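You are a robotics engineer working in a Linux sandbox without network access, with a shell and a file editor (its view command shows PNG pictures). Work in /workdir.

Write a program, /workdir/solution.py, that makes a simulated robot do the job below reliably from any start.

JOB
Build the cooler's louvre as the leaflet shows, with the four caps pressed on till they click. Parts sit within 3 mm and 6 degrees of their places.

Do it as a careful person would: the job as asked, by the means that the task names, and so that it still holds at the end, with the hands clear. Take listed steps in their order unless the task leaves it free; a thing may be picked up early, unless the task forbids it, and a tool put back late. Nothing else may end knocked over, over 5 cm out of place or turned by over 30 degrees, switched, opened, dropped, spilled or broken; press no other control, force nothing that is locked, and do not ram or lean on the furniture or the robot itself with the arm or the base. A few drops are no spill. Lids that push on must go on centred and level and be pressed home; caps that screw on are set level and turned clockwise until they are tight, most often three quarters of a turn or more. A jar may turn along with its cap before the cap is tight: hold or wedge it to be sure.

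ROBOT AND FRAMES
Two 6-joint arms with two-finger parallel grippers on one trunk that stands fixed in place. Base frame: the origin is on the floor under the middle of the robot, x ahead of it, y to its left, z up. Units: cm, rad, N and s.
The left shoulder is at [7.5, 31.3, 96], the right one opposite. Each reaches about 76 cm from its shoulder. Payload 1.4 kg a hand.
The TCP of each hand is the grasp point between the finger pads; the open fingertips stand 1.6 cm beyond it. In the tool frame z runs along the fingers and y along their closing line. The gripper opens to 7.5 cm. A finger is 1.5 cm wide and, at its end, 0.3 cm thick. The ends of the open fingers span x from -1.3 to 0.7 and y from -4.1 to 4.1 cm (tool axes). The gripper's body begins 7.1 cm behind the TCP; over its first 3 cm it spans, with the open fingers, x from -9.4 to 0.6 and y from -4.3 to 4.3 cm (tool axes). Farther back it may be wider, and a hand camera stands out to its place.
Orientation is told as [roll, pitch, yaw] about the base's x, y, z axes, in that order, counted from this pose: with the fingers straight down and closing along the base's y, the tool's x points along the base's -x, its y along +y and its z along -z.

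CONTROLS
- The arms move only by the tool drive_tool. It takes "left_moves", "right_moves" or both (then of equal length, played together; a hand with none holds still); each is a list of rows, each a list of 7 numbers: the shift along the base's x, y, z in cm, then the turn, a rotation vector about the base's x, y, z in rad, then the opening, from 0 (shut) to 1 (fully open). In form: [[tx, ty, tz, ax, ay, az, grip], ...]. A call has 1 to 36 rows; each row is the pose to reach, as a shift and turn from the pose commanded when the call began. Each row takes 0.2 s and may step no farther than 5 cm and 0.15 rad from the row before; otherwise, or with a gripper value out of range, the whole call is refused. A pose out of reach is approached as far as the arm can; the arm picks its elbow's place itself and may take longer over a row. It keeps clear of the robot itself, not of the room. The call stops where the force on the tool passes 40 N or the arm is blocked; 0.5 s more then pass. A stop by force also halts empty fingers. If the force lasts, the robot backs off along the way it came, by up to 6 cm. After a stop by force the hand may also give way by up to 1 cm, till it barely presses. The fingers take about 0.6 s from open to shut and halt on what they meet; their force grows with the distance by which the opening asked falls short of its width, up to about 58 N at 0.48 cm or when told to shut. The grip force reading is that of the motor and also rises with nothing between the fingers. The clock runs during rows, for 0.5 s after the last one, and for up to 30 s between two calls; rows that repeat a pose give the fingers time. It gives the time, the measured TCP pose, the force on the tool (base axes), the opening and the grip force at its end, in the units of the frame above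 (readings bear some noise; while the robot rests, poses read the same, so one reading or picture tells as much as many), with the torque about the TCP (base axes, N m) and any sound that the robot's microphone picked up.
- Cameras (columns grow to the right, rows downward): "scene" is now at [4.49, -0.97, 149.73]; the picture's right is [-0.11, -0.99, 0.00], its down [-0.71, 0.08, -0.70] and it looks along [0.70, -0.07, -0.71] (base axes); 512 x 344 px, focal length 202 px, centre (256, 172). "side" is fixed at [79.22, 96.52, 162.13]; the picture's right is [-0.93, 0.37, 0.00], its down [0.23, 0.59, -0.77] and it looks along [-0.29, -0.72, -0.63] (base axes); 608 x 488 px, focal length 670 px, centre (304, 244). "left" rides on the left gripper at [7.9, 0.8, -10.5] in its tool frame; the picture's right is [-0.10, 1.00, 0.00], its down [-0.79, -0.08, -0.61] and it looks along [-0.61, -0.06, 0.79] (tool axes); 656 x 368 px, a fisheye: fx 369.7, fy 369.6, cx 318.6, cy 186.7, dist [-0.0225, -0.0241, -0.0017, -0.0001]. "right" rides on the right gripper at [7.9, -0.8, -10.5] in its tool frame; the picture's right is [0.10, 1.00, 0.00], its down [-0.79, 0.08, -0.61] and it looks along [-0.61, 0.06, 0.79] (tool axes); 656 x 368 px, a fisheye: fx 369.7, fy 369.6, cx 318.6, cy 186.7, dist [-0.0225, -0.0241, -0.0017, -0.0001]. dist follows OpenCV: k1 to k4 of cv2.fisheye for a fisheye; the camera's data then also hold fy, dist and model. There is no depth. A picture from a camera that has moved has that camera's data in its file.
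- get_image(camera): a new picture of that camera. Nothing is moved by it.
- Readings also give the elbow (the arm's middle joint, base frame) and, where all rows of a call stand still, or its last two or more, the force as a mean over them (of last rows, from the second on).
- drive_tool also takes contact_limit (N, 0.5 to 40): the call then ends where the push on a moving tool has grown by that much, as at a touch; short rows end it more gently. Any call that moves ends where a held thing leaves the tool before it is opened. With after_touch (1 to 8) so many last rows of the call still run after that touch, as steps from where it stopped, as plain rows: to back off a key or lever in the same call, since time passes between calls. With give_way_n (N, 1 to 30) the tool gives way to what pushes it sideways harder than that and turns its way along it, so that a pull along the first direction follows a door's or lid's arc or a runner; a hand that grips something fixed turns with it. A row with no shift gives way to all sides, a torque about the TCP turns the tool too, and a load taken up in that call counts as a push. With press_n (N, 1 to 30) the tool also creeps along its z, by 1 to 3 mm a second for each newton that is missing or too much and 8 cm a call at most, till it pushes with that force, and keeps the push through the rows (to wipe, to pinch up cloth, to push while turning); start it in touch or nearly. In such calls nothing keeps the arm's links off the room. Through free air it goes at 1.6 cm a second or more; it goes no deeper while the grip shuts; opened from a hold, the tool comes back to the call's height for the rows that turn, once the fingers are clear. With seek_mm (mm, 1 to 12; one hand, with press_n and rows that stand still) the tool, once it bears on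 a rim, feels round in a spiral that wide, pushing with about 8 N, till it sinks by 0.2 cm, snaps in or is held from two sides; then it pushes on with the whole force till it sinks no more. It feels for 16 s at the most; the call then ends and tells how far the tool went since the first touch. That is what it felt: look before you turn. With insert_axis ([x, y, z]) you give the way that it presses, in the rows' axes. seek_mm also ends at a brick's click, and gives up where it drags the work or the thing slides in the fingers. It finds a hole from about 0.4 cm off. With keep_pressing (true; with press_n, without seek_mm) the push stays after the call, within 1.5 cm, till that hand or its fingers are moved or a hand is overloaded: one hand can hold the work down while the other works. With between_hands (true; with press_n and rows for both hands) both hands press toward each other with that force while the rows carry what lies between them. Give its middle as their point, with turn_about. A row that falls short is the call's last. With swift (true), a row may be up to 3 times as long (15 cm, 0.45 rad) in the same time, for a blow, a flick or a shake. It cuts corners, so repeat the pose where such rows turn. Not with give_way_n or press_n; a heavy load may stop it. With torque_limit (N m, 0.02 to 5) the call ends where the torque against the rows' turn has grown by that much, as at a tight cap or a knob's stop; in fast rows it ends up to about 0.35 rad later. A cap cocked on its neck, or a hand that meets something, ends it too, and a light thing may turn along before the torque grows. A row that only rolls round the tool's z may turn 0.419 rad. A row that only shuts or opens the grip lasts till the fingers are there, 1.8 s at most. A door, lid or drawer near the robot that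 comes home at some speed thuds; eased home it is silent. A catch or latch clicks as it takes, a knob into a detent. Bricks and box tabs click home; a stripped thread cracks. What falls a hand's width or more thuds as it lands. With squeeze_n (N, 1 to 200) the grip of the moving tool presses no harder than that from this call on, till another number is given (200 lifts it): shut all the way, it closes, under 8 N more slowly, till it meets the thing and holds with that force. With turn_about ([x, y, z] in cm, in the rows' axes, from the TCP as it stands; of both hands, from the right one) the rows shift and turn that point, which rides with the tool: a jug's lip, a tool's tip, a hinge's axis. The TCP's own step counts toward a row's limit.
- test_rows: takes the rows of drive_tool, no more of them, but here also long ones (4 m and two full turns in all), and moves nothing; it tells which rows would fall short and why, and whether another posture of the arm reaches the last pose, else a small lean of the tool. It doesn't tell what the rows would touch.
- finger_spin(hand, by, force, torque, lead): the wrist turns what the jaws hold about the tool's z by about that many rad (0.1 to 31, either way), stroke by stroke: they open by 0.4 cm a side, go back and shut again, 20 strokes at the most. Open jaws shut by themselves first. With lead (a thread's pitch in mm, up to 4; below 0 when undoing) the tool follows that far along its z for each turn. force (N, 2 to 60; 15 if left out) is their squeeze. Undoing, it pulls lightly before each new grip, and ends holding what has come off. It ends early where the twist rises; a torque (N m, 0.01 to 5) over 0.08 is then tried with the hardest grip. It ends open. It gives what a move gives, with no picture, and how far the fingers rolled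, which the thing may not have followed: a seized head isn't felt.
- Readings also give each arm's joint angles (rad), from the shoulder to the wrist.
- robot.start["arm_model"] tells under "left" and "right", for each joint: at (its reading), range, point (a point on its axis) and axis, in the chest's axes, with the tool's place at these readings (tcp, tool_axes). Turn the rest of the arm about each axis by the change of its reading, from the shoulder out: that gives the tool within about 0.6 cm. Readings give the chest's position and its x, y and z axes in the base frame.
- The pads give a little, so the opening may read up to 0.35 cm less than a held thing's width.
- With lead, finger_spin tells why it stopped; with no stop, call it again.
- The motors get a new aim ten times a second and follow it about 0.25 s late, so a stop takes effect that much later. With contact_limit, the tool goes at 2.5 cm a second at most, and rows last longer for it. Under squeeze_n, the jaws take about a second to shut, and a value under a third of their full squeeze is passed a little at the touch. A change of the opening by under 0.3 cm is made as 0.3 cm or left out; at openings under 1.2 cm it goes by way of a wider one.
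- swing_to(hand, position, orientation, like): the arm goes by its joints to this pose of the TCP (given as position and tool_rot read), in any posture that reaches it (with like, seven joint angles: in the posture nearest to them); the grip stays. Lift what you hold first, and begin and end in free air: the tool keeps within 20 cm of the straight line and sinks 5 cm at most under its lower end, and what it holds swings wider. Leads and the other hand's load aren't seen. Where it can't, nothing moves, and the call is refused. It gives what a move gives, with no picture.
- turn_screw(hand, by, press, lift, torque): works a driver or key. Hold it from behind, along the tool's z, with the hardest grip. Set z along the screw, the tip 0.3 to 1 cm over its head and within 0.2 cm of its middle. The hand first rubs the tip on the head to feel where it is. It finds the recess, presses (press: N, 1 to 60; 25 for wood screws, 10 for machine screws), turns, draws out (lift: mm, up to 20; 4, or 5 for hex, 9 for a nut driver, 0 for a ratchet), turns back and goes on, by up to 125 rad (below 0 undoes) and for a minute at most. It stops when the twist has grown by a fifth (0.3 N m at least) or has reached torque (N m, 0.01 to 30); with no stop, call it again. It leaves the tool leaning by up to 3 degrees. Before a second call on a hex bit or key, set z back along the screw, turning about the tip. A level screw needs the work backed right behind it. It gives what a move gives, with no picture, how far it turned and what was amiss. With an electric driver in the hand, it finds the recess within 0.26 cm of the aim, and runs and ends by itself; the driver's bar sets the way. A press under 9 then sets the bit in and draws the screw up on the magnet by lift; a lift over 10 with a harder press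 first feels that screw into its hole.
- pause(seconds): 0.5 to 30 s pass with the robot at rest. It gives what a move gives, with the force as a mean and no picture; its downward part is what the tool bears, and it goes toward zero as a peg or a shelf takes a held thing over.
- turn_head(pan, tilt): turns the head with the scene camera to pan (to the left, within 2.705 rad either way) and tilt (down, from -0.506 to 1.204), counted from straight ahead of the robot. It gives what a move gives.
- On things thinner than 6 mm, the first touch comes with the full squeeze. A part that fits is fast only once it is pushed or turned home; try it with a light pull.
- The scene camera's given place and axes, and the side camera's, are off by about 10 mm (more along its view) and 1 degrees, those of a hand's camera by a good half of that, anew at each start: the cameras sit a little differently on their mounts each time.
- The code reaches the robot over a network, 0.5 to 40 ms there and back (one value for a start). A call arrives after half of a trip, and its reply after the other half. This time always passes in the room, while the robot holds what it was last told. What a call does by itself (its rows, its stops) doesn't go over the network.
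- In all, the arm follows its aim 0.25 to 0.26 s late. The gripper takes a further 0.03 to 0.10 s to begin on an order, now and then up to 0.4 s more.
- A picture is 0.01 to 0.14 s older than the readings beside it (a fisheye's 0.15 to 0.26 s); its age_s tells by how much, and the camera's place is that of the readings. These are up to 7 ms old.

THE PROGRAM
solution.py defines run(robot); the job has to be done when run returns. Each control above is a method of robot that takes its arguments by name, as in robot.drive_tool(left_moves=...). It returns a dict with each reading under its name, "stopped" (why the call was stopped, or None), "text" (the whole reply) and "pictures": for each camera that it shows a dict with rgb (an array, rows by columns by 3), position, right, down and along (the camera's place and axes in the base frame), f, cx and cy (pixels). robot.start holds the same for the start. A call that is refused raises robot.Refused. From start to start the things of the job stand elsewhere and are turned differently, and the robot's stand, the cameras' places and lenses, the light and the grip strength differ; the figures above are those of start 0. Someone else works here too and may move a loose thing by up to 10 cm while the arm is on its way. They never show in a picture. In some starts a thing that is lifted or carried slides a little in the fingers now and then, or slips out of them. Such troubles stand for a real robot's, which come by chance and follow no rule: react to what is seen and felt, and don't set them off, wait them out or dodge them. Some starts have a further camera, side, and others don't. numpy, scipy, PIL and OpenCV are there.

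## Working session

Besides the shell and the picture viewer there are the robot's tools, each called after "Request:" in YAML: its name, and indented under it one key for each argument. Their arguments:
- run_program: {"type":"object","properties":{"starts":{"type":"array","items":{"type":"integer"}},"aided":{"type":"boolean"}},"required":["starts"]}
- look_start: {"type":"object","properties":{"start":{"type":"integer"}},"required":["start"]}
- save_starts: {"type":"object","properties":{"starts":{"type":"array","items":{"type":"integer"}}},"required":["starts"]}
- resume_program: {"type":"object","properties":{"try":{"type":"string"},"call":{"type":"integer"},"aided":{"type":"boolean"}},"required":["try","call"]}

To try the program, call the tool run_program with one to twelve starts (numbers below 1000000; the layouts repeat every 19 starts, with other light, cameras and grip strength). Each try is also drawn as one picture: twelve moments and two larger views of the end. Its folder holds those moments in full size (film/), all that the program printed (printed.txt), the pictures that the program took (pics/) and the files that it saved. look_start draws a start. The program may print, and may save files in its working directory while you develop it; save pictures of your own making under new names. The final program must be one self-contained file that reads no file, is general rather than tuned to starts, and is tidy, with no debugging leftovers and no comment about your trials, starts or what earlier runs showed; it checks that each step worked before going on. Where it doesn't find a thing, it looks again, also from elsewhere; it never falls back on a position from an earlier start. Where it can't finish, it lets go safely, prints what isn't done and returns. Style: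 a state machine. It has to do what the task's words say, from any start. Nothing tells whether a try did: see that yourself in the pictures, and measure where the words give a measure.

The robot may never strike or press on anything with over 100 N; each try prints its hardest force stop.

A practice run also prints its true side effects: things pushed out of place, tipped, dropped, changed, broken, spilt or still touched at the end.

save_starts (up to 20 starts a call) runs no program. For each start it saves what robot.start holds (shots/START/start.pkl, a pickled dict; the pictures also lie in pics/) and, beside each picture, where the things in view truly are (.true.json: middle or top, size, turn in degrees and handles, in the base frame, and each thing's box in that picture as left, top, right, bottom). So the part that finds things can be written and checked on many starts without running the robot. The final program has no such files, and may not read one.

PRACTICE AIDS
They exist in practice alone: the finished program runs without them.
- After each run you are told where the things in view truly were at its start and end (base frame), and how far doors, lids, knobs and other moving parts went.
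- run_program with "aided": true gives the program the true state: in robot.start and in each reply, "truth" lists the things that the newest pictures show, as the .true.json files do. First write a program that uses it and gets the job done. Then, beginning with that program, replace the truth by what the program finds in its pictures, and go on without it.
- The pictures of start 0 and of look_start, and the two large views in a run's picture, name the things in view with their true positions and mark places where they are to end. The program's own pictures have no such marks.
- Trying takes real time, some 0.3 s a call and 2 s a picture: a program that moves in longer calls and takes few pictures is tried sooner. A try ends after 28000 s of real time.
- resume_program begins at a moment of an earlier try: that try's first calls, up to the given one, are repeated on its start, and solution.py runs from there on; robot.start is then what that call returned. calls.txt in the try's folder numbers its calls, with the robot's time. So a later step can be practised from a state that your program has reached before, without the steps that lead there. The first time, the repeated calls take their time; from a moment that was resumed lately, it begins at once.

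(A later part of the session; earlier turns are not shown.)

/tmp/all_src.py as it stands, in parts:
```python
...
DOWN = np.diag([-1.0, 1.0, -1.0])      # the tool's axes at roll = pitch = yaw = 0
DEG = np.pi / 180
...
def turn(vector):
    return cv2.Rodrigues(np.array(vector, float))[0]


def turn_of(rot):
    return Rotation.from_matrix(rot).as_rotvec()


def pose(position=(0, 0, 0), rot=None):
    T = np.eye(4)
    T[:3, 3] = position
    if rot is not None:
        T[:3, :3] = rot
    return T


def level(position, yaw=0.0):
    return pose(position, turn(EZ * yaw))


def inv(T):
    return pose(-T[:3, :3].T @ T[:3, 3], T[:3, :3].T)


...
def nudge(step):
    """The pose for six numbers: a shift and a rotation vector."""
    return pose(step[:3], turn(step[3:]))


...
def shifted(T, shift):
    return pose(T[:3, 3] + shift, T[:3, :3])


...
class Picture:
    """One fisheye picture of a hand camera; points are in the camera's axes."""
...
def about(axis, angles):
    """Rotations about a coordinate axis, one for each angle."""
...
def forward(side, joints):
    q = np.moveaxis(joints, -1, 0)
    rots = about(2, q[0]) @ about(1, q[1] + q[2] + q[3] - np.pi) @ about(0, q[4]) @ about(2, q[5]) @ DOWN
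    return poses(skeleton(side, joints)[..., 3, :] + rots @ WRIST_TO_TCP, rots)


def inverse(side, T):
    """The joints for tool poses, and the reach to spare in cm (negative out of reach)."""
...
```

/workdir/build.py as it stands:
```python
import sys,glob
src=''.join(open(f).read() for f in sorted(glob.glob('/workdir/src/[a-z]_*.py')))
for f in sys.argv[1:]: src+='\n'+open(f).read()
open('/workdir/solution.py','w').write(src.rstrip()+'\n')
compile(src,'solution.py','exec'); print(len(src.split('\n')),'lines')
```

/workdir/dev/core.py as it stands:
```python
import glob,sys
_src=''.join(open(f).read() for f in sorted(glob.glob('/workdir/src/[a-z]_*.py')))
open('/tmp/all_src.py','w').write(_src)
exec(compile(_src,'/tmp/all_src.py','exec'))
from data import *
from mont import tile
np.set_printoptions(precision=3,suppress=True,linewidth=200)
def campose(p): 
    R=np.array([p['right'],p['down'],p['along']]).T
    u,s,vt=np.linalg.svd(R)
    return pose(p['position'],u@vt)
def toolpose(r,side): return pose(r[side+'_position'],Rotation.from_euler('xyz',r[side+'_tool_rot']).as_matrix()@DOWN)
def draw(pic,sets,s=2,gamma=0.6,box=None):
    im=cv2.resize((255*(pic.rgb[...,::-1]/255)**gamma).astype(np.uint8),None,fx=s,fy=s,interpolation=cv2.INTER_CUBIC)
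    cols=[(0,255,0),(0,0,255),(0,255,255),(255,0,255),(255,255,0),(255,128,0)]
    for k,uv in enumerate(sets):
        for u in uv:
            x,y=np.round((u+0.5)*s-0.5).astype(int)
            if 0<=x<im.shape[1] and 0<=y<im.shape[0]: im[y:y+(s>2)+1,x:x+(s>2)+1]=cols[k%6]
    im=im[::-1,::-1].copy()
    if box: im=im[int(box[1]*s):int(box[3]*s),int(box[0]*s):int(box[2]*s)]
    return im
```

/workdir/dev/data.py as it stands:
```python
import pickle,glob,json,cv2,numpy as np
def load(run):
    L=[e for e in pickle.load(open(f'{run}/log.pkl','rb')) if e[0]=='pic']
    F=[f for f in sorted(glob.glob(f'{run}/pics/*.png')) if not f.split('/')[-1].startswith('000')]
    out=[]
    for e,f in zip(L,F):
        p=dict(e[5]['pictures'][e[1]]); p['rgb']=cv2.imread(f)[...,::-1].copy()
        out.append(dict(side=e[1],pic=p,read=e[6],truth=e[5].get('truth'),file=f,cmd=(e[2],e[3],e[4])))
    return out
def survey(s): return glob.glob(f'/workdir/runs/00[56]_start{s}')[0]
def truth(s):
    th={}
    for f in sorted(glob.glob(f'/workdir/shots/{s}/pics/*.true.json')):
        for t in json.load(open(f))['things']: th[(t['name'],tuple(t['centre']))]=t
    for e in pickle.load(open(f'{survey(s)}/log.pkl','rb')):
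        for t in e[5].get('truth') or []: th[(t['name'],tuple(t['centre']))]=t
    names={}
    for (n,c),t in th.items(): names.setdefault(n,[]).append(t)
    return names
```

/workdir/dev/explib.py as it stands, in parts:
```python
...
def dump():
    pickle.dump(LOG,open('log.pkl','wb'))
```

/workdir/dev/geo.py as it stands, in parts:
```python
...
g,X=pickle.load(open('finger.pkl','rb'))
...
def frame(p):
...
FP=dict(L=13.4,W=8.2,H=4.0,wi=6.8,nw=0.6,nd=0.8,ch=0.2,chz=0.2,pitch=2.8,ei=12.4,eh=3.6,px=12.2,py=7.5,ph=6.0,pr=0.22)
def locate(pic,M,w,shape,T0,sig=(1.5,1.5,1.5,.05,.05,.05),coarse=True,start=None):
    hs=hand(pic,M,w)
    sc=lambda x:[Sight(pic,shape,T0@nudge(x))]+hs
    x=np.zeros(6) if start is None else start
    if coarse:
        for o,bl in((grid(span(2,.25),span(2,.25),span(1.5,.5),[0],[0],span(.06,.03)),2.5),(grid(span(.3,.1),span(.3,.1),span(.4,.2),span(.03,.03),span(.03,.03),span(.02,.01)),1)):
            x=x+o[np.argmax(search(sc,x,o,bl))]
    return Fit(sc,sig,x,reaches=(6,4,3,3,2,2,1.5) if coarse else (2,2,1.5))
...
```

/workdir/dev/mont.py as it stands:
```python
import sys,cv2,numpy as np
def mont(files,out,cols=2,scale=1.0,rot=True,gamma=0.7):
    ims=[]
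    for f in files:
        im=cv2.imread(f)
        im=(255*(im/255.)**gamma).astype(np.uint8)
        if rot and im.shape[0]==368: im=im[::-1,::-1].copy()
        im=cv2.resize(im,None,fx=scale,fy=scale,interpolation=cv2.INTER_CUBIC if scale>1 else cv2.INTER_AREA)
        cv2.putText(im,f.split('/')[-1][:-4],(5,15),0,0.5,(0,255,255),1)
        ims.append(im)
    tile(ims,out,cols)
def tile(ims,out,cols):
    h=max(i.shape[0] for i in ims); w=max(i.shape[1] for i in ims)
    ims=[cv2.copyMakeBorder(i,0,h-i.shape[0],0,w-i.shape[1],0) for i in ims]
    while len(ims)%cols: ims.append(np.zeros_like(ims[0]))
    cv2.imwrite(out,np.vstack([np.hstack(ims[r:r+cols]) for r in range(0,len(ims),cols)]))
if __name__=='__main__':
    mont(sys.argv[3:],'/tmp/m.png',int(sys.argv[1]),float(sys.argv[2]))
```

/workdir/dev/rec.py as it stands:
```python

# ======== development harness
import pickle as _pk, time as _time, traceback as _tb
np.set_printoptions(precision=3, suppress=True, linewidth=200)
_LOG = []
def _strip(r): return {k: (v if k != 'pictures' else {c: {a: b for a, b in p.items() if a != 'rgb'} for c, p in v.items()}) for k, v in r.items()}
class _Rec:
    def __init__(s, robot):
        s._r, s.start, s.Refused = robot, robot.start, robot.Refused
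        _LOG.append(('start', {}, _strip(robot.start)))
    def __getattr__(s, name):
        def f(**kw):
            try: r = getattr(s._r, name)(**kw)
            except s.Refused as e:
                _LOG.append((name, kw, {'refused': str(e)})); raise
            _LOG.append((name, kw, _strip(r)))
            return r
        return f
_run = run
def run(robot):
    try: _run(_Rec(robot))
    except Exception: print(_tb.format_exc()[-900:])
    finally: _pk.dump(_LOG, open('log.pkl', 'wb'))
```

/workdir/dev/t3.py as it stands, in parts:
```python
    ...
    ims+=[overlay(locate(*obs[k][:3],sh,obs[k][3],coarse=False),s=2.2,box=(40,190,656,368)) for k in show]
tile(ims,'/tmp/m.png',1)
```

```bash
cd /workdir/dev; cat >> data.py <<'E'
def calls(run):
    """[(name, args, reply)], pictures filled in"""
    L=pickle.load(open(f'{run}/log.pkl','rb'))
    F=[f for f in sorted(glob.glob(f'{run}/pics/*.png')) if not f.split('/')[-1].startswith('000')]
    k=0
    for name,kw,r in L:
        for c,p in r.get('pictures',{}).items():
            f=f'{run}/pics/000_{c}.png' if name=='start' else F[k]
            k+=name!='start'
            p['rgb']=cv2.imread(f)[...,::-1].copy(); p['file']=f
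    return L
E
cat > t4.py <<'E'
from geo import *
L=calls('../runs/007_start0')
FP.update(H=3.9,nw=0.62,eh=3.5,ph=5.95,pr=0.28)
FR=frame(FP); TF=level([56.3,-2.2,74.3],-92*DEG)
side='right'; cmd=toolpose(L[0][2],side); out=[]
for name,kw,r in L[1:]:
    if name=='drive_tool':
        row=np.array(kw['right_moves'][-1]); cmd=pose(cmd[:3,3]+row[:3],turn(row[3:6])@cmd[:3,:3]); last=r
    if name=='get_image':
        p=r['pictures'][side]; pic=Picture(p); C=campose(p)@nudge(X[1]); M=inv(toolpose(last,side))@C
        f=locate(pic,M,last['right_width'],FR,inv(C)@TF)
        Ct=TF@inv(f.sights[0].T)
        NOM=nudge([7.868,-0.822,-10.441,-0.533,-0.484,1.415])
        true=Ct@inv(NOM@nudge(X[1])); viacam=campose(p)@inv(NOM); rd=toolpose(last,side)
        j=np.array(last['right_joint angles']); qj=np.array([j[0],j[1],j[3]-0.2402,j[4]+0.2402,np.pi/2-j[5],-j[6]])
        out.append((cmd,rd,viacam,forward(side,qj),true,f.quality))
pickle.dump(out,open('/tmp/o.pkl','wb'))
def d(A,B): return np.r_[(A[:3,3]-B[:3,3])*10,turn_of(A[:3,:3]@B[:3,:3].T)*1000]
np.set_printoptions(precision=1)
for b in (1,23):
    ref=out[b][0]
    for o in out[b:b+22]:
        print(d(o[0],ref)[:3],'rd',d(o[1],o[0])[:3],'cam',d(o[2],o[0])[:3],'jt',d(o[3],o[0])[:3],'true',d(o[4],o[0]),round(o[5],2))
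E
python3 t4.py
```

```text
[0. 0. 0.] rd [-1.3 -1.8  1.6] cam [-1.2 -1.5  2. ] jt [-1.3 -1.9  1.9] true [ -4.8  -1.9   4.6 -15.2 -16.9 -78.5] 0.78
[-0.7  1.  -0.4] rd [-0.2 -1.3  1.9] cam [-0.2 -1.3  2. ] jt [-0.2 -1.6  2. ] true [ -3.8  -1.5   4.7 -15.6 -20.4 -80.4] 0.77
[-1.4  2.1 -0.9] rd [-0.2 -1.4  2.8] cam [-0.2 -1.4  2.7] jt [-0.1 -1.2  2.9] true [ -3.8  -1.    5.2 -16.1 -22.8 -80.8] 0.78
[-2.8  4.1 -1.8] rd [ 0.2 -1.7  2.6] cam [ 0.3 -1.5  2.1] jt [ 0.5 -1.8  1.8] true [ -3.1  -2.    4.9 -16.6 -24.7 -79. ] 0.77
[-4.2  6.1 -2.6] rd [ 1.  -2.1  1.8] cam [ 0.8 -2.4  1.6] jt [ 1.2 -2.7  1.6] true [ -2.4  -2.7   4.5 -18.  -25.4 -84.5] 0.78
[-5.6  8.2 -3.5] rd [ 0.9 -2.1  2.5] cam [ 0.7 -2.1  2.6] jt [ 1.1 -2.4  2.4] true [ -2.6  -2.5   5.1 -19.3 -28.  -82.9] 0.77
[-4.9  7.2 -3.1] rd [-0.  -1.1  2.4] cam [-0.  -1.   2.3] jt [ 0.4 -1.4  2. ] true [ -3.6  -1.2   4.7 -18.9 -25.4 -75.7] 0.78
[-4.2  6.1 -2.6] rd [-0.  -0.1  1.3] cam [-0.2  0.   1.1] jt [-0.4 -0.4  0.8] true [ -3.9   0.1   3.8 -17.5 -24.7 -72.1] 0.77
[-3.5  5.1 -2.2] rd [-0.3 -0.6  0.1] cam [-0.2 -0.8  0.1] jt [ 0.  -0.5  0.4] true [ -4.7   1.    2.9 -17.6 -21.6 -67.5] 0.78
[-2.8  4.1 -1.8] rd [-1.   0.5 -0.2] cam [-1.   0.4 -0.2] jt [-0.5  0.3 -0. ] true [ -5.4   2.2   2.6 -16.8 -18.3 -65.4] 0.78
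[-2.1  3.1 -1.3] rd [-1.6  1.2 -0.8] cam [-1.6  1.1 -0.6] jt [-1.2  1.3 -0.5] true [ -6.1   3.1   2.1 -16.4 -16.3 -61.2] 0.78
[-1.4  2.1 -0.9] rd [-1.6  1.1 -2.3] cam [-1.7  0.9 -2.4] jt [-1.8  1.3 -2.4] true [ -6.2   2.8   0.3 -15.9 -14.2 -61.4] 0.79
[0. 0. 0.] rd [-2.2  1.4 -3.1] cam [-2.3  1.4 -3. ] jt [-2.3  1.7 -3.3] true [ -6.8   3.5  -0.5 -16.3 -10.4 -62.4] 0.77
[ 2.7 -4.1  1.8] rd [-2.2  1.1 -4.1] cam [-2.2  1.  -4.4] jt [-2.1  0.9 -4.1] true [ -6.9   3.2  -1.8 -19.4 -10.2 -62.8] 0.76
[ 5.4 -8.3  3.5] rd [-2.6  1.2 -5. ] cam [-2.5  0.9 -4.9] jt [-2.8  1.3 -4.5] true [ -7.3   3.3  -2.3 -19.   -9.7 -62.3] 0.79
[ 4.7 -7.3  3.1] rd [-1.9  0.8 -3.2] cam [-2.   0.5 -3.3] jt [-2.1  0.3 -3.6] true [ -6.5   2.2  -1.7 -18.4 -12.7 -67.5] 0.79
[ 4.1 -6.2  2.7] rd [-1.7  0.  -3.2] cam [-1.8  0.4 -3.1] jt [-1.8  0.1 -3.1] true [ -5.8   1.1  -0.6 -17.8 -16.2 -71.9] 0.77
[ 3.4 -5.2  2.2] rd [-1.4 -0.6 -0.7] cam [-1.2 -0.5 -0.8] jt [-0.8 -0.8 -0.4] true [ -5.2   0.2   1.9 -19.5 -17.5 -75.3] 0.8
[ 2.7 -4.1  1.8] rd [-0.8 -1.6 -0.4] cam [-0.6 -1.8 -0.3] jt [-0.6 -1.   0.1] true [ -4.4  -1.2   2.3 -20.4 -20.4 -75.2] 0.79
[ 2.  -3.1  1.3] rd [ 0.5 -1.5  1.2] cam [ 0.6 -1.5  1.2] jt [ 0.7 -1.4  1.9] true [ -3.   -1.6   3.9 -19.7 -25.4 -80.1] 0.79
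[ 1.4 -2.1  0.9] rd [ 0.8 -1.8  1.9] cam [ 0.9 -1.6  1.9] jt [ 1.  -2.2  1.7] true [ -2.6  -2.1   4.8 -19.5 -25.8 -81.9] 0.79
[0. 0. 0.] rd [ 1.3 -1.5  2.7] cam [ 1.3 -1.8  2.6] jt [ 0.9 -1.1  2.4] true [ -2.2  -2.1   5.4 -20.5 -29.2 -80.7] 0.78
[0. 0. 0.] rd [-1.7  0.8  1.4] cam [-1.6  0.6  1.3] jt [-1.4  0.3  1.3] true [ -9.1   2.3   2.7  13.4  -4.4 -72.4] 0.83
[-0.7  1.3 -0.6] rd [-1.4  1.5  1.5] cam [-1.4  1.3  1.4] jt [-1.6  2.1  1.2] true [ -8.2   1.4   3.4  12.7  -8.7 -72.9] 0.81
[-1.4  2.5 -1.3] rd [ 0.1 -0.1  2.7] cam [-0.2 -0.   2.9] jt [ 0.5 -0.3  3.7] true [ -7.3   0.8   4.2  14.7  -6.7 -73.2] 0.82
[-2.7  5.  -2.6] rd [ 0.6 -1.1  4.1] cam [ 0.7 -1.2  4.1] jt [ 1.  -1.3  3.8] true [ -6.2  -1.3   5.4  17.4 -10.6 -81.8] 0.81
[-4.1  7.5 -3.8] rd [ 0.8 -1.9  4.4] cam [ 1.  -1.9  4.2] jt [ 1.1 -2.2  4.4] true [ -5.2  -3.1   5.8  12.9 -10.4 -83.3] 0.82
[-5.6 10.  -5.1] rd [ 1.1 -1.7  4.6] cam [ 1.  -1.7  4.5] jt [ 1.6 -2.   4.8] true [ -5.2  -3.1   6.1  15.5 -12.2 -83.6] 0.81
[-4.8  8.8 -4.5] rd [ 0.9 -1.5  4.2] cam [ 0.8 -1.3  3.9] jt [ 1.3 -1.6  4.1] true [ -5.6  -2.    5.4  15.4  -9.  -76.8] 0.81
[-4.1  7.5 -3.8] rd [ 0.4 -0.   2.5] cam [0.7 0.2 2.4] jt [ 0.7 -0.6  2.5] true [ -6.2  -0.5   3.5  14.6  -6.3 -72.3] 0.81
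[-3.4  6.3 -3.2] rd [0.2 0.5 1.5] cam [-0.1  0.7  1.3] jt [-0.1  0.6  0.7] true [ -6.9   0.8   2.9  14.7  -5.4 -67.8] 0.8
[-2.7  5.  -2.6] rd [-0.4  0.9  0.4] cam [-0.2  0.7  0.2] jt [-0.5  1.3  0.7] true [ -7.6   2.    1.6  14.7  -2.9 -66.8] 0.82
[-2.1  3.8 -1.9] rd [-0.8  1.6 -0.4] cam [-0.6  1.5 -0.4] jt [-0.8  1.7  0.1] true [ -8.2   3.    0.8  15.1  -1.  -61.4] 0.81
[-1.4  2.5 -1.3] rd [-1.1  2.3 -0.9] cam [-1.3  2.4 -1. ] jt [-1.4  2.8 -0.6] true [ -9.1   4.2   0.3  15.3   0.6 -59.9] 0.81
[0. 0. 0.] rd [-0.8  2.  -3. ] cam [-0.8  1.9 -2.9] jt [-1.   1.9 -3.4] true [ -8.5   3.7  -1.9  14.5   0.5 -62.6] 0.81
[ 2.7 -5.1  2.6] rd [-1.2  1.5 -4.7] cam [-1.2  1.7 -4.8] jt [-1.8  2.  -5.1] true [ -9.2   3.5  -3.5  10.8   6.6 -62.2] 0.83
[  5.3 -10.2   5.2] rd [-1.9  1.8 -4.6] cam [-1.9  1.8 -4.9] jt [-1.7  1.7 -4.5] true [ -9.9   4.   -3.4  13.5   3.3 -63.2] 0.81
[ 4.6 -8.9  4.5] rd [-1.5  0.9 -4.4] cam [-1.4  0.8 -4.6] jt [-1.7  1.2 -4.5] true [ -8.8   2.4  -3.2  13.4   2.9 -64.5] 0.81
[ 4.  -7.6  3.9] rd [-1.2 -0.1 -1.2] cam [-1.  -0.1 -1.5] jt [-1.2 -0.2 -1.2] true [ -8.3   1.    0.1  12.7   3.1 -69.6] 0.83
[ 3.3 -6.3  3.2] rd [-0.6 -0.6 -0.6] cam [-1.  -0.4 -0.8] jt [-0.8 -0.9 -0.5] true [ -7.7  -0.2   0.7  13.    0.1 -74.3] 0.8
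[ 2.7 -5.1  2.6] rd [-0.5 -0.5  1.1] cam [-0.7 -0.4  1.1] jt [-0.6 -0.9  0.6] true [ -6.9  -1.4   2.   12.4  -1.2 -74.5] 0.81
[ 2.  -3.8  1.9] rd [-0.1 -1.3  1.4] cam [-0.2 -1.4  1.3] jt [ 0.  -2.1  1.3] true [ -6.4  -2.3   2.7  13.3  -3.7 -78.2] 0.81
[ 1.3 -2.5  1.3] rd [ 0.9 -2.1  2.2] cam [ 0.8 -2.2  1.9] jt [ 0.6 -2.1  2.1] true [ -5.6  -3.2   3.5  13.1  -7.9 -80.8] 0.8
[0. 0. 0.] rd [ 0.5 -2.9  2.8] cam [ 0.6 -2.7  3. ] jt [ 1.  -2.7  2.8] true [ -5.6  -3.9   4.1  15.6  -7.1 -80.3] 0.83
```

```bash
cd /workdir; cat > dev/xlib.py <<'E'
def tool(r,side): return pose(r[side+'_position'],Rotation.from_euler('xyz',r[side+'_tool_rot']).as_matrix()@DOWN)
def ori(yaw,tilt,roll=0): return about(2,yaw*DEG)@about(1,-tilt*DEG)@about(2,roll*DEG)@DOWN
class XArm:
    def __init__(s,robot,side): s.robot,s.side,s.cmd,s.g,s.r=robot,side,tool(robot.start,side),1.0,robot.start
    def read(s): return tool(s.r,s.side)
    def go(s,T,g=None,hold=0,n=None,**kw):
        g=s.g if g is None else g
        q=inverse(s.side,T)[0] if T.ndim==2 else T
        q0=inverse(s.side,s.cmd)[0]
        n=n or min(34,max(1,int(np.abs(q-q0).max()/0.05)+1))
        Ts=forward(s.side,q0+np.outer(np.arange(1,n+1)/n,q-q0))
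        rows=[[*(T[:3,3]-s.cmd[:3,3]),*turn_of(T[:3,:3]@s.cmd[:3,:3].T),g] for T in Ts]
        r=s.robot.drive_tool(**{s.side+'_moves':[[float(v) for v in w] for w in rows+rows[-1:]*hold]},**kw)
        s.cmd,s.g,s.r=Ts[-1],g,r
        if r['stopped'] or 'reach' in r['text']: print('STOP',r['stopped'],[l for l in r['text'].split('\n') if not l.startswith(('left_','right_','chest','head','time'))])
        return r
    def pic(s): return s.robot.get_image(camera=s.side)
E
cat > dev/x2.py <<'E'
def run(robot):
    A=XArm(robot,'right')
    A.go(pose([32,-22,100],ori(10,5)),0.0,2)
    for P in (pose([54,-6,77],ori(24,25)),pose([58,-4,76.5],ori(24,35,90)),pose([42,-22,76],ori(10,0))):
        A.go(shifted(P,[-2,0,10]))
        for d in [0,-0.5,-1,-1.5,-2,-3,-4,-5,-3,-1,1]:
            r=A.go(shifted(P,[0,0,d]),hold=2)
            if r['stopped']: break
        A.go(shifted(P,[0,0,2]))
        A.go(shifted(P,[0,0,-3]),n=10,contact_limit=3)
        r=robot.drive_tool(right_moves=[[0,0,0,0,0,0,0]]*10,press_n=15,insert_axis=[0,0,-1]); print(r['text'].split('chest')[0][-420:],r['stopped'])
        A.r=r; r=robot.drive_tool(right_moves=[[0,0,2,0,0,0,0],[0,0,4,0,0,0,0],[0,0,6,0,0,0,0]]); A.r=r; A.cmd=A.read()
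        A.go(shifted(P,[-2,0,10]))
E
python3 build.py dev/xlib.py dev/x2.py dev/rec.py
```

```text
455 lines
```

Request:
run_program:
  starts: [0]
  aided: true

```text
start 0: the program ran to its end; ended at 86 s after 52 calls; force stops 0; side effects: none; picture: runs/008_start0/film.png
truly, at the start (base frame, cm): vane middle [46.5, 36.9, 76.0], turned -62.0 degrees; vane middle [47.8, 34.4, 76.0], turned -62.0 degrees; vane middle [49.1, 31.9, 76.0], turned -62.0 degrees; vane middle [50.4, 29.5, 76.0], turned -62.0 degrees; vane middle [51.7, 27.0, 76.0], turned -62.0 degrees; vane middle [53.0, 24.5, 76.0], turned -62.0 degrees; vane middle [54.3, 22.0, 76.0], turned -62.0 degrees; vane middle [55.6, 19.6, 76.0], turned -62.0 degrees; link bar middle [40.4, -37.5, 75.8], turned 104.0 degrees; keeper strip middle [53.1, -31.7, 75.4], turned -98.0 degrees; keeper strip middle [58.5, -32.5, 75.4], turned -98.0 degrees; press cap middle [71.9, -31.8, 74.5], turned -5.0 degrees; press cap middle [44.6, -13.8, 74.5], turned -159.0 degrees; press cap middle [67.7, -20.5, 74.5], turned 95.0 degrees; press cap middle [64.1, -18.9, 74.5], turned 177.0 degrees; strip rest middle [55.8, -32.1, 74.3], turned -98.0 degrees
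truly, at the end (base frame, cm): vane middle [46.5, 36.9, 76.0], turned -62.0 degrees; vane middle [47.8, 34.4, 76.0], turned -62.0 degrees; vane middle [49.1, 31.9, 76.0], turned -62.0 degrees; vane middle [50.4, 29.5, 76.0], turned -62.0 degrees; vane middle [51.7, 27.0, 76.0], turned -62.0 degrees; vane middle [53.0, 24.5, 76.0], turned -62.0 degrees; vane middle [54.3, 22.0, 76.0], turned -62.0 degrees; vane middle [55.6, 19.6, 76.0], turned -62.0 degrees; link bar middle [40.4, -37.5, 75.8], turned 104.0 degrees; keeper strip middle [53.1, -31.7, 75.4], turned -98.0 degrees; keeper strip middle [58.5, -32.5, 75.4], turned -98.0 degrees; press cap middle [71.9, -31.8, 74.5], turned -5.0 degrees; press cap middle [44.6, -13.8, 74.5], turned -159.0 degrees; press cap middle [67.7, -20.5, 74.5], turned 95.0 degrees; press cap middle [64.1, -18.9, 74.5], turned 177.0 degrees; strip rest middle [55.8, -32.1, 74.3], turned -98.0 degrees
STOP stopped in row 9 (right hand): the force on the tool changed by as much as was asked; the commanded pose now lies on the row's line, as far along as the tool got ["right joints allow a turn about the tool's z of: [2.094, -2.094]", "stopped in row 9 (right hand): the force on the tool changed by as much as was asked; the commanded pose now lies on the row's line, as far along as the tool got"]
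 [9.21, 32.73, 122.31]
right_position: [54.08, -5.85, 75.83]
right_tool_rot: [-0.006, -0.44, 0.422]
right_wrist_force: [-6.8, -3.0, 12.8]
right_mean force: [-4.63, -2.54, 9.01]
right_torque: [-0.03, 0.07, -0.03]
right_width: 0.0
right_grip_force: 41.6
right_joint angles: [0.469, 1.023, 0.0, 1.208, 0.471, 1.595, 0.044]
right_elbow: [27.9, -18.9, 109.81]
right joints allow a turn about the tool's z of: [2.094, -2.094]
 None
STOP stopped in row 10 (right hand): the force on the tool changed by as much as was asked; the commanded pose now lies on the row's line, as far along as the tool got ["right joints allow a turn about the tool's z of: [3.491, -0.524]", "stopped in row 10 (right hand): the force on the tool changed by as much as was asked; the commanded pose now lies on the row's line, as far along as the tool got"]
 [9.21, 32.73, 122.31]
right_position: [59.32, -3.11, 75.5]
right_tool_rot: [-0.656, 0.011, 1.984]
right_wrist_force: [-8.0, -1.7, 10.0]
right_mean force: [-7.46, -2.36, 8.54]
right_torque: [-0.01, 0.03, -0.01]
right_width: 0.0
right_grip_force: 41.9
right_joint angles: [0.569, 1.054, 0.0, 1.368, 0.068, 1.674, -1.454]
right_elbow: [27.01, -16.6, 109.0]
right joints allow a turn about the tool's z of: [3.491, -0.524]
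 None
STOP stopped in row 9 (right hand): the force on the tool changed by as much as was asked; the commanded pose now lies on the row's line, as far along as the tool got ["right joints allow a turn about the tool's z of: [2.094, -2.094]", "stopped in row 9 (right hand): the force on the tool changed by as much as was asked; the commanded pose now lies on the row's line, as far along as the tool got"]
 [9.21, 32.73, 122.31]
right_position: [42.45, -22.04, 75.11]
right_tool_rot: [-0.009, -0.009, 0.171]
right_wrist_force: [-1.9, -1.5, 14.6]
right_mean force: [-2.05, -0.78, 10.59]
right_torque: [-0.02, 0.09, 0.0]
right_width: 0.0
right_grip_force: 42.1
right_joint angles: [0.215, 0.813, 0.0, 1.632, 0.688, 1.58, 0.044]
right_elbow: [26.69, -25.5, 114.1]
right joints allow a turn about the tool's z of: [2.094, -2.094]
 None
```

```bash
cd /workdir/dev; cat > t5.py <<'E'
from core import *
L=calls('../runs/008_start0')
side='right'; cmd=toolpose(L[0][2],side)
np.set_printoptions(precision=2)
for name,kw,r in L[1:]:
    row=np.array(kw['right_moves'][-1]); cmd=pose(cmd[:3,3]+row[:3],turn(row[3:6])@cmd[:3,:3]); rd=toolpose(r,side)
    if len(kw['right_moves'])==3 and row[2]==6: cmd=rd
    q=inverse(side,rd)[0]; dq=inverse(side,cmd)[0]-q
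    F=np.array(r.get('right_mean force',r['right_wrist_force'])); tq=np.array(r['right_torque'])
    J=np.array([np.r_[(forward(side,q+1e-5*e)[:3,3]-rd[:3,3])/100,turn_of(forward(side,q+1e-5*e)[:3,:3]@rd[:3,:3].T)]/1e-5 for e in np.eye(6)])
    print('cz',cmd[2,3].round(2),'rd',rd[:3,3],'F',F,'dq',(dq*1000).round(),'tau',-J@np.r_[F,tq],[k for k in kw if k!='right_moves'] or '')
E
python3 t5.py
```

```text
cz 100.0 rd [ 31.93 -21.94  99.89] F [ 0.01 -0.26 -0.09] dq [-2. -3. -2. -1. -0.  5.] tau [ 0.06 -0.04 -0.05 -0.03  0.04 -0.02] 
cz 87.0 rd [51.93 -6.02 87.2 ] F [ 0.6 -0.2 -0.3] dq [ 0.  5.  0. -5. -1.  1.] tau [ 0.29 -0.11  0.03  0.09  0.1   0.03] 
cz 77.0 rd [54.   -5.79 77.47] F [-0.6  -0.23  0.46] dq [-5. 10. -1. -3.  7.  3.] tau [-0.02  0.1  -0.09 -0.14  0.01  0.  ] 
cz 76.5 rd [54.06 -5.73 77.01] F [0.52 0.14 0.5 ] dq [-6.  9.  2. -3.  7.  3.] tau [ 0.07  0.31  0.28  0.11  0.04 -0.01] 
cz 76.0 rd [54.03 -5.81 76.48] F [-0.03  0.    0.6 ] dq [-5. 10. -0. -3.  7.  3.] tau [-0.03  0.34  0.2   0.06  0.01 -0.03] 
cz 75.5 rd [53.97 -5.84 76.03] F [-0.23 -0.89  2.63] dq [-5. 12. -2. -6.  7.  3.] tau [ 0.39  1.21  0.53 -0.01  0.13 -0.01] 
cz 75.0 rd [53.96 -5.82 76.  ] F [-1.26 -0.59  2.44] dq [ -5.  21.   1. -17.   6.   2.] tau [-0.    0.97  0.22 -0.19  0.04  0.  ] 
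cz 74.0 rd [53.98 -5.83 75.93] F [-3.35 -1.88  6.15] dq [ -5.  39.   5. -40.   6.   1.] tau [ 0.12  2.36  0.45 -0.57  0.02  0.02] 
cz 73.0 rd [53.98 -5.83 75.88] F [-6.45 -3.27 10.62] dq [ -5.  59.   7. -62.   6.   1.] tau [-0.01  3.98  0.59 -1.1   0.   -0.03] 
cz 72.0 rd [53.98 -5.8  75.82] F [-8.22 -3.92 15.3 ] dq [ -6.  79.   8. -83.   8.   1.] tau [-0.1   5.98  1.28 -1.29 -0.03  0.01] 
cz 74.0 rd [53.95 -5.83 75.94] F [-3.03 -1.01  7.68] dq [ -5.  41.   3. -39.   5.  -0.] tau [-0.28  3.3   1.14 -0.3  -0.07 -0.02] 
cz 76.0 rd [53.98 -5.84 76.05] F [-1.17 -0.35  0.58] dq [-4.  3. -4.  6.  5. -1.] tau [-0.09  0.06 -0.24 -0.25 -0.02  0.02] 
cz 78.0 rd [53.69 -6.05 77.36] F [-0.02  0.47 -0.4 ] dq [ -4.  -7. -12.   9.   7.   1.] tau [-0.21 -0.17 -0.05  0.02 -0.06  0.04] 
cz 79.0 rd [53.73 -6.07 78.46] F [ 0.1  0.2 -0.2] dq [-3. -6. -9.  6.  7.  0.] tau [-0.07 -0.01  0.06  0.09 -0.03  0.01] 
cz 74.0 rd [54.15 -5.84 76.11] F [1.8 0.6 0.9] dq [ -3.  40.  10. -42.   5.  -0.] tau [0.18 0.8  0.86 0.46 0.04 0.03] ['contact_limit']
cz 74.0 rd [54.08 -5.85 75.83] F [-4.63 -2.54  9.01] dq [ -4.  33.  13. -43.   6.   1.] tau [ 0.13  3.53  0.77 -0.76  0.06  0.01] ['press_n', 'insert_axis']
cz 77.54 rd [53.54 -6.16 77.54] F [-0.2  0.4  0.3] dq [0. 0. 0. 0. 0. 0.] tau [-0.23  0.2   0.14  0.07 -0.08  0.03] 
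cz 87.0 rd [52.6  -5.96 87.27] F [1.7 1.3 0. ] dq [  6. -10.  26.  -2.  -5.  -4.] tau [-0.23  0.19  0.57  0.5  -0.06 -0.01] 
cz 86.5 rd [56.53 -3.93 86.94] F [ 2.3  1.6 -1.2] dq [ 12. -11.  44. -37. -29.  -4.] tau [-0.19 -0.42  0.33  0.38 -0.15 -0.05] 
cz 76.5 rd [58.34 -3.91 77.46] F [-1.29 -0.52  0.33] dq [  7.  12.  25. -38. -17.  -0.] tau [-0.02 -0.07 -0.35 -0.23  0.08  0.05] 
cz 76.0 rd [58.46 -3.82 77.03] F [-0.43 -0.09  0.52] dq [  7.  11.  30. -38. -18.  -2.] tau [-0.08  0.21  0.04 -0.01 -0.02  0.01] 
cz 75.5 rd [58.45 -3.83 76.49] F [-0.48  0.19  0.37] dq [  6.  10.  31. -41. -17.   0.] tau [-0.25  0.1  -0.03 -0.06 -0.05 -0.02] 
cz 75.0 rd [58.45 -3.79 76.03] F [-0.72 -0.19  0.56] dq [  6.  11.  31. -42. -18.  -1.] tau [-0.07  0.16 -0.07 -0.08 -0.    0.05] 
cz 74.5 rd [58.52 -3.75 75.73] F [-1.67 -0.64  1.91] dq [  6.  15.  30. -41. -18.  -2.] tau [-0.06  0.7   0.03 -0.12  0.12  0.04] 
cz 73.5 rd [58.86 -3.56 75.88] F [-1.56 -0.59  1.54] dq [  6.  37.  27. -40. -16.   0.] tau [-0.06  0.54 -0.03 -0.11  0.08  0.06] 
cz 72.5 rd [58.93 -3.48 75.63] F [-6.82 -1.62  6.78] dq [  3.  54.  23. -47.  -8.  -1.] tau [-0.91  2.47  0.03 -0.4   0.19  0.09] 
cz 71.5 rd [59.16 -3.26 75.52] F [-8.2  -2.68  9.17] dq [ -3.  66.  30. -60.  12.   0.] tau [-0.73  3.49  0.29 -0.39  0.44  0.06] 
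cz 73.5 rd [59.17 -3.27 75.64] F [-0.98  0.71  3.34] dq [ -3.  17.  43. -22.  12.  -0.] tau [-0.56  1.82  0.99  0.37  0.08 -0.03] 
cz 75.5 rd [58.38 -3.5  75.91] F [ 1.36  1.09 -1.06] dq [ -2.  -8.  40. -32.  -7.  -2.] tau [-0.16 -0.24  0.24  0.21 -0.07 -0.02] 
cz 77.5 rd [58.43 -3.7  77.81] F [-0.23  0.11 -0.47] dq [  3. -10.  39. -31. -14.  -1.] tau [-0.14 -0.29 -0.21 -0.09 -0.05 -0.01] 
cz 78.5 rd [58.37 -3.77 78.7 ] F [ 0.7  0.  -0.2] dq [  4. -11.  37. -32. -14.  -2.] tau [ 0.17  0.05  0.18  0.15  0.05 -0.04] 
cz 73.5 rd [58.63 -3.66 75.78] F [ 0.7 -0.2  0.9] dq [  6.  37.  35. -67. -17.  -1.] tau [ 0.32  0.56  0.43  0.17  0.13 -0.02] ['contact_limit']
cz 73.5 rd [59.32 -3.11 75.5 ] F [-7.46 -2.36  8.54] dq [ -7.   6.  52. -15.  21.  -1.] tau [-0.74  3.32  0.38 -0.29  0.36  0.05] ['press_n', 'insert_axis']
cz 77.43 rd [58.32 -3.71 77.43] F [ 1.1  0.6 -0.5] dq [0. 0. 0. 0. 0. 0.] tau [-0.06 -0.02  0.27  0.21 -0.1  -0.05] 
cz 86.5 rd [56.5  -4.05 86.78] F [ 0.9  0.9 -0.6] dq [ 12.  -4.  18.  -6. -21.  -7.] tau [-0.2  -0.2   0.15  0.17 -0.09 -0.01] 
cz 86.0 rd [ 40.37 -22.04  86.34] F [ 1.8  0.6 -0.5] dq [-2.  6.  8.  2. 13.  4.] tau [-0.09  0.03  0.53  0.49 -0.01 -0.02] 
cz 76.0 rd [ 42.35 -21.95  76.77] F [-0.39  0.26  0.28] dq [-4. 25. -5.  3. 13. 11.] tau [-0.09  0.03 -0.08 -0.1  -0.03  0.05] 
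cz 75.5 rd [ 42.38 -21.93  76.3 ] F [-0.36  0.24  0.79] dq [-4. 25. -4.  1. 13. 12.] tau [-0.13  0.18 -0.02 -0.14 -0.02  0.  ] 
cz 75.0 rd [ 42.32 -21.95  75.76] F [-0.01  0.45  0.41] dq [-4. 25. -6.  2. 13. 11.] tau [-0.14  0.17  0.11  0.01 -0.05  0.04] 
cz 74.5 rd [ 42.38 -21.94  75.31] F [0.23 0.34 0.39] dq [-4. 26. -5.  2. 13. 11.] tau [-0.06  0.23  0.21  0.09  0.01  0.06] 
cz 74.0 rd [ 42.4  -21.98  75.23] F [-1.46 -0.31  2.71] dq [ -2.  36.  -3. -10.  11.   9.] tau [ 0.01  0.69 -0.1  -0.42 -0.01  0.01] 
cz 73.0 rd [ 42.4  -21.98  75.18] F [-2.24 -0.2   8.89] dq [ -2.  59.  -1. -35.  11.   9.] tau [-0.08  2.65  0.56 -0.9  -0.04  0.03] 
cz 72.0 rd [ 42.41 -21.95  75.14] F [-2.87 -0.73 12.92] dq [ -3.  79.   6. -66.  11.   7.] tau [ 0.01  3.91  0.91 -1.25  0.01 -0.04] 
cz 71.0 rd [ 42.42 -21.95  75.09] F [-2.55 -0.24 17.74] dq [ -3. 101.  10. -95.  12.   9.] tau [-0.08  5.66  1.81 -1.4  -0.04  0.04] 
cz 73.0 rd [ 42.42 -21.96  75.19] F [0.79 0.68 8.67] dq [ -3.  52.  10. -47.  12.   8.] tau [-0.16  3.19  1.71 -0.18 -0.11  0.04] 
cz 75.0 rd [ 42.39 -21.98  75.31] F [ 1.41  0.11 -0.59] dq [-3.  8.  3.  5. 12.  8.] tau [ 0.03  0.11  0.47  0.39  0.02 -0.04] 
cz 77.0 rd [ 42.03 -22.    77.24] F [-0.53 -0.29 -0.05] dq [-2. 10. -6.  2.  7.  6.] tau [ 0.02 -0.11 -0.21 -0.12  0.04 -0.05] 
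cz 78.0 rd [ 42.04 -22.16  78.16] F [-1.4 -0.5 -0.4] dq [ 2.  6. -3.  1.  7.  4.] tau [ 0.05 -0.42 -0.64 -0.35  0.02 -0.03] 
cz 73.0 rd [ 42.44 -22.09  75.28] F [ 1.4 -0.1  1.6] dq [  1.  56.   9. -47.  10.   4.] tau [0.18 0.84 0.78 0.26 0.04 0.01] ['contact_limit']
cz 73.0 rd [ 42.45 -22.04  75.11] F [-2.05 -0.78 10.59] dq [ -0.  44.  20. -56.   9.   4.] tau [ 0.12  3.19  0.77 -1.06  0.05 -0.02] ['press_n', 'insert_axis']
cz 78.18 rd [ 42.24 -22.15  78.18] F [ 1.1 -0.7 -0.1] dq [0. 0. 0. 0. 0. 0.] tau [ 0.37  0.17  0.37  0.27  0.16 -0.01] 
cz 86.0 rd [ 40.1  -22.13  85.98] F [0.2 0.6 0. ] dq [ 3.  1. -1.  4.  3. -1.] tau [-0.18  0.04  0.11  0.09 -0.12  0.03] 
```

```bash
cd /workdir/dev; python3 - <<'E'
from core import *
ims=[]
for s in range(19):
    D=load(survey(s)); im=D[3]['pic']['rgb'][::-1,::-1,::-1]
    im=cv2.resize(im,None,fx=0.7,fy=0.7,interpolation=cv2.INTER_AREA); cv2.putText(im,str(s),(5,15),0,0.5,(0,255,255),1); ims.append(im)
tile(ims,'/tmp/m.png',4)
for s in range(19):
    t=truth(s); c=np.array([x['centre'] for x in t['press cap']])
    r=np.minimum(np.hypot(c[:,0]-6,c[:,1]-30),np.hypot(c[:,0]-6,c[:,1]+30))
    print(s,[(round(a[0]),round(a[1]),round(b,1).item()) for a,b in zip(c.tolist(),r)], [(x['centre'][:2],x['yaw']) for x in t.get('louvre leaflet',[])])
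E
```

```text
0 [(72, -32, 65.9), (45, -14, 41.9), (68, -20, 62.4), (64, -19, 59.2)] []
1 [(37, -20, 33.0), (74, -11, 70.9), (69, -29, 63.4), (65, 2, 65.3)] [([79.9, 23.8], -78.0)]
2 [(74, -24, 68.4), (52, -22, 46.9), (49, -31, 43.4), (70, -19, 64.6)] []
3 [(46, -36, 40.2), (40, -13, 38.3), (36, -44, 33.1), (64, -39, 58.7)] []
4 [(67, 0, 67.7), (55, -13, 51.6), (38, -9, 38.1), (63, -30, 56.6)] []
5 [(60, -48, 57.0), (53, -40, 48.4), (40, -27, 34.0), (75, -25, 69.0)] []
6 [(78, -33, 72.3), (45, -24, 39.5), (68, -53, 66.2), (77, -22, 71.2)] []
7 [(69, -36, 63.1), (61, -52, 59.4), (78, -43, 73.6)] []
8 [(68, -27, 62.2), (41, -14, 38.2), (72, -20, 67.3), (66, -12, 62.4)] []
9 [(42, 7, 42.8), (66, -38, 60.6), (66, -24, 59.8), (40, -38, 35.1)] []
10 [(74, -4, 73.0), (39, -28, 33.5), (56, -36, 50.7), (45, -51, 44.5)] []
11 [(43, 3, 45.3), (62, -16, 58.3), (70, -31, 63.8), (72, -5, 70.9)] []
12 [(68, -20, 63.3), (48, -20, 43.0), (60, -52, 58.5), (65, -15, 61.2)] []
13 [(39, 0, 44.2), (39, -8, 39.4), (61, -43, 56.3), (71, 4, 70.4)] []
14 [(62, -19, 57.4), (40, -11, 38.5), (45, -34, 39.3), (71, -43, 66.5)] []
15 [(69, -19, 64.1), (41, -4, 43.6), (62, -22, 56.4), (67, -35, 61.6)] []
16 [(70, -36, 64.0), (69, -31, 62.6), (46, -22, 40.3), (73, -20, 67.5)] []
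17 [(72, -5, 70.4), (75, -15, 70.9), (71, -15, 67.0), (48, -20, 42.7)] []
18 [(70, -5, 68.7), (49, -63, 54.5), (67, -38, 61.6), (64, -33, 58.3)] []
```

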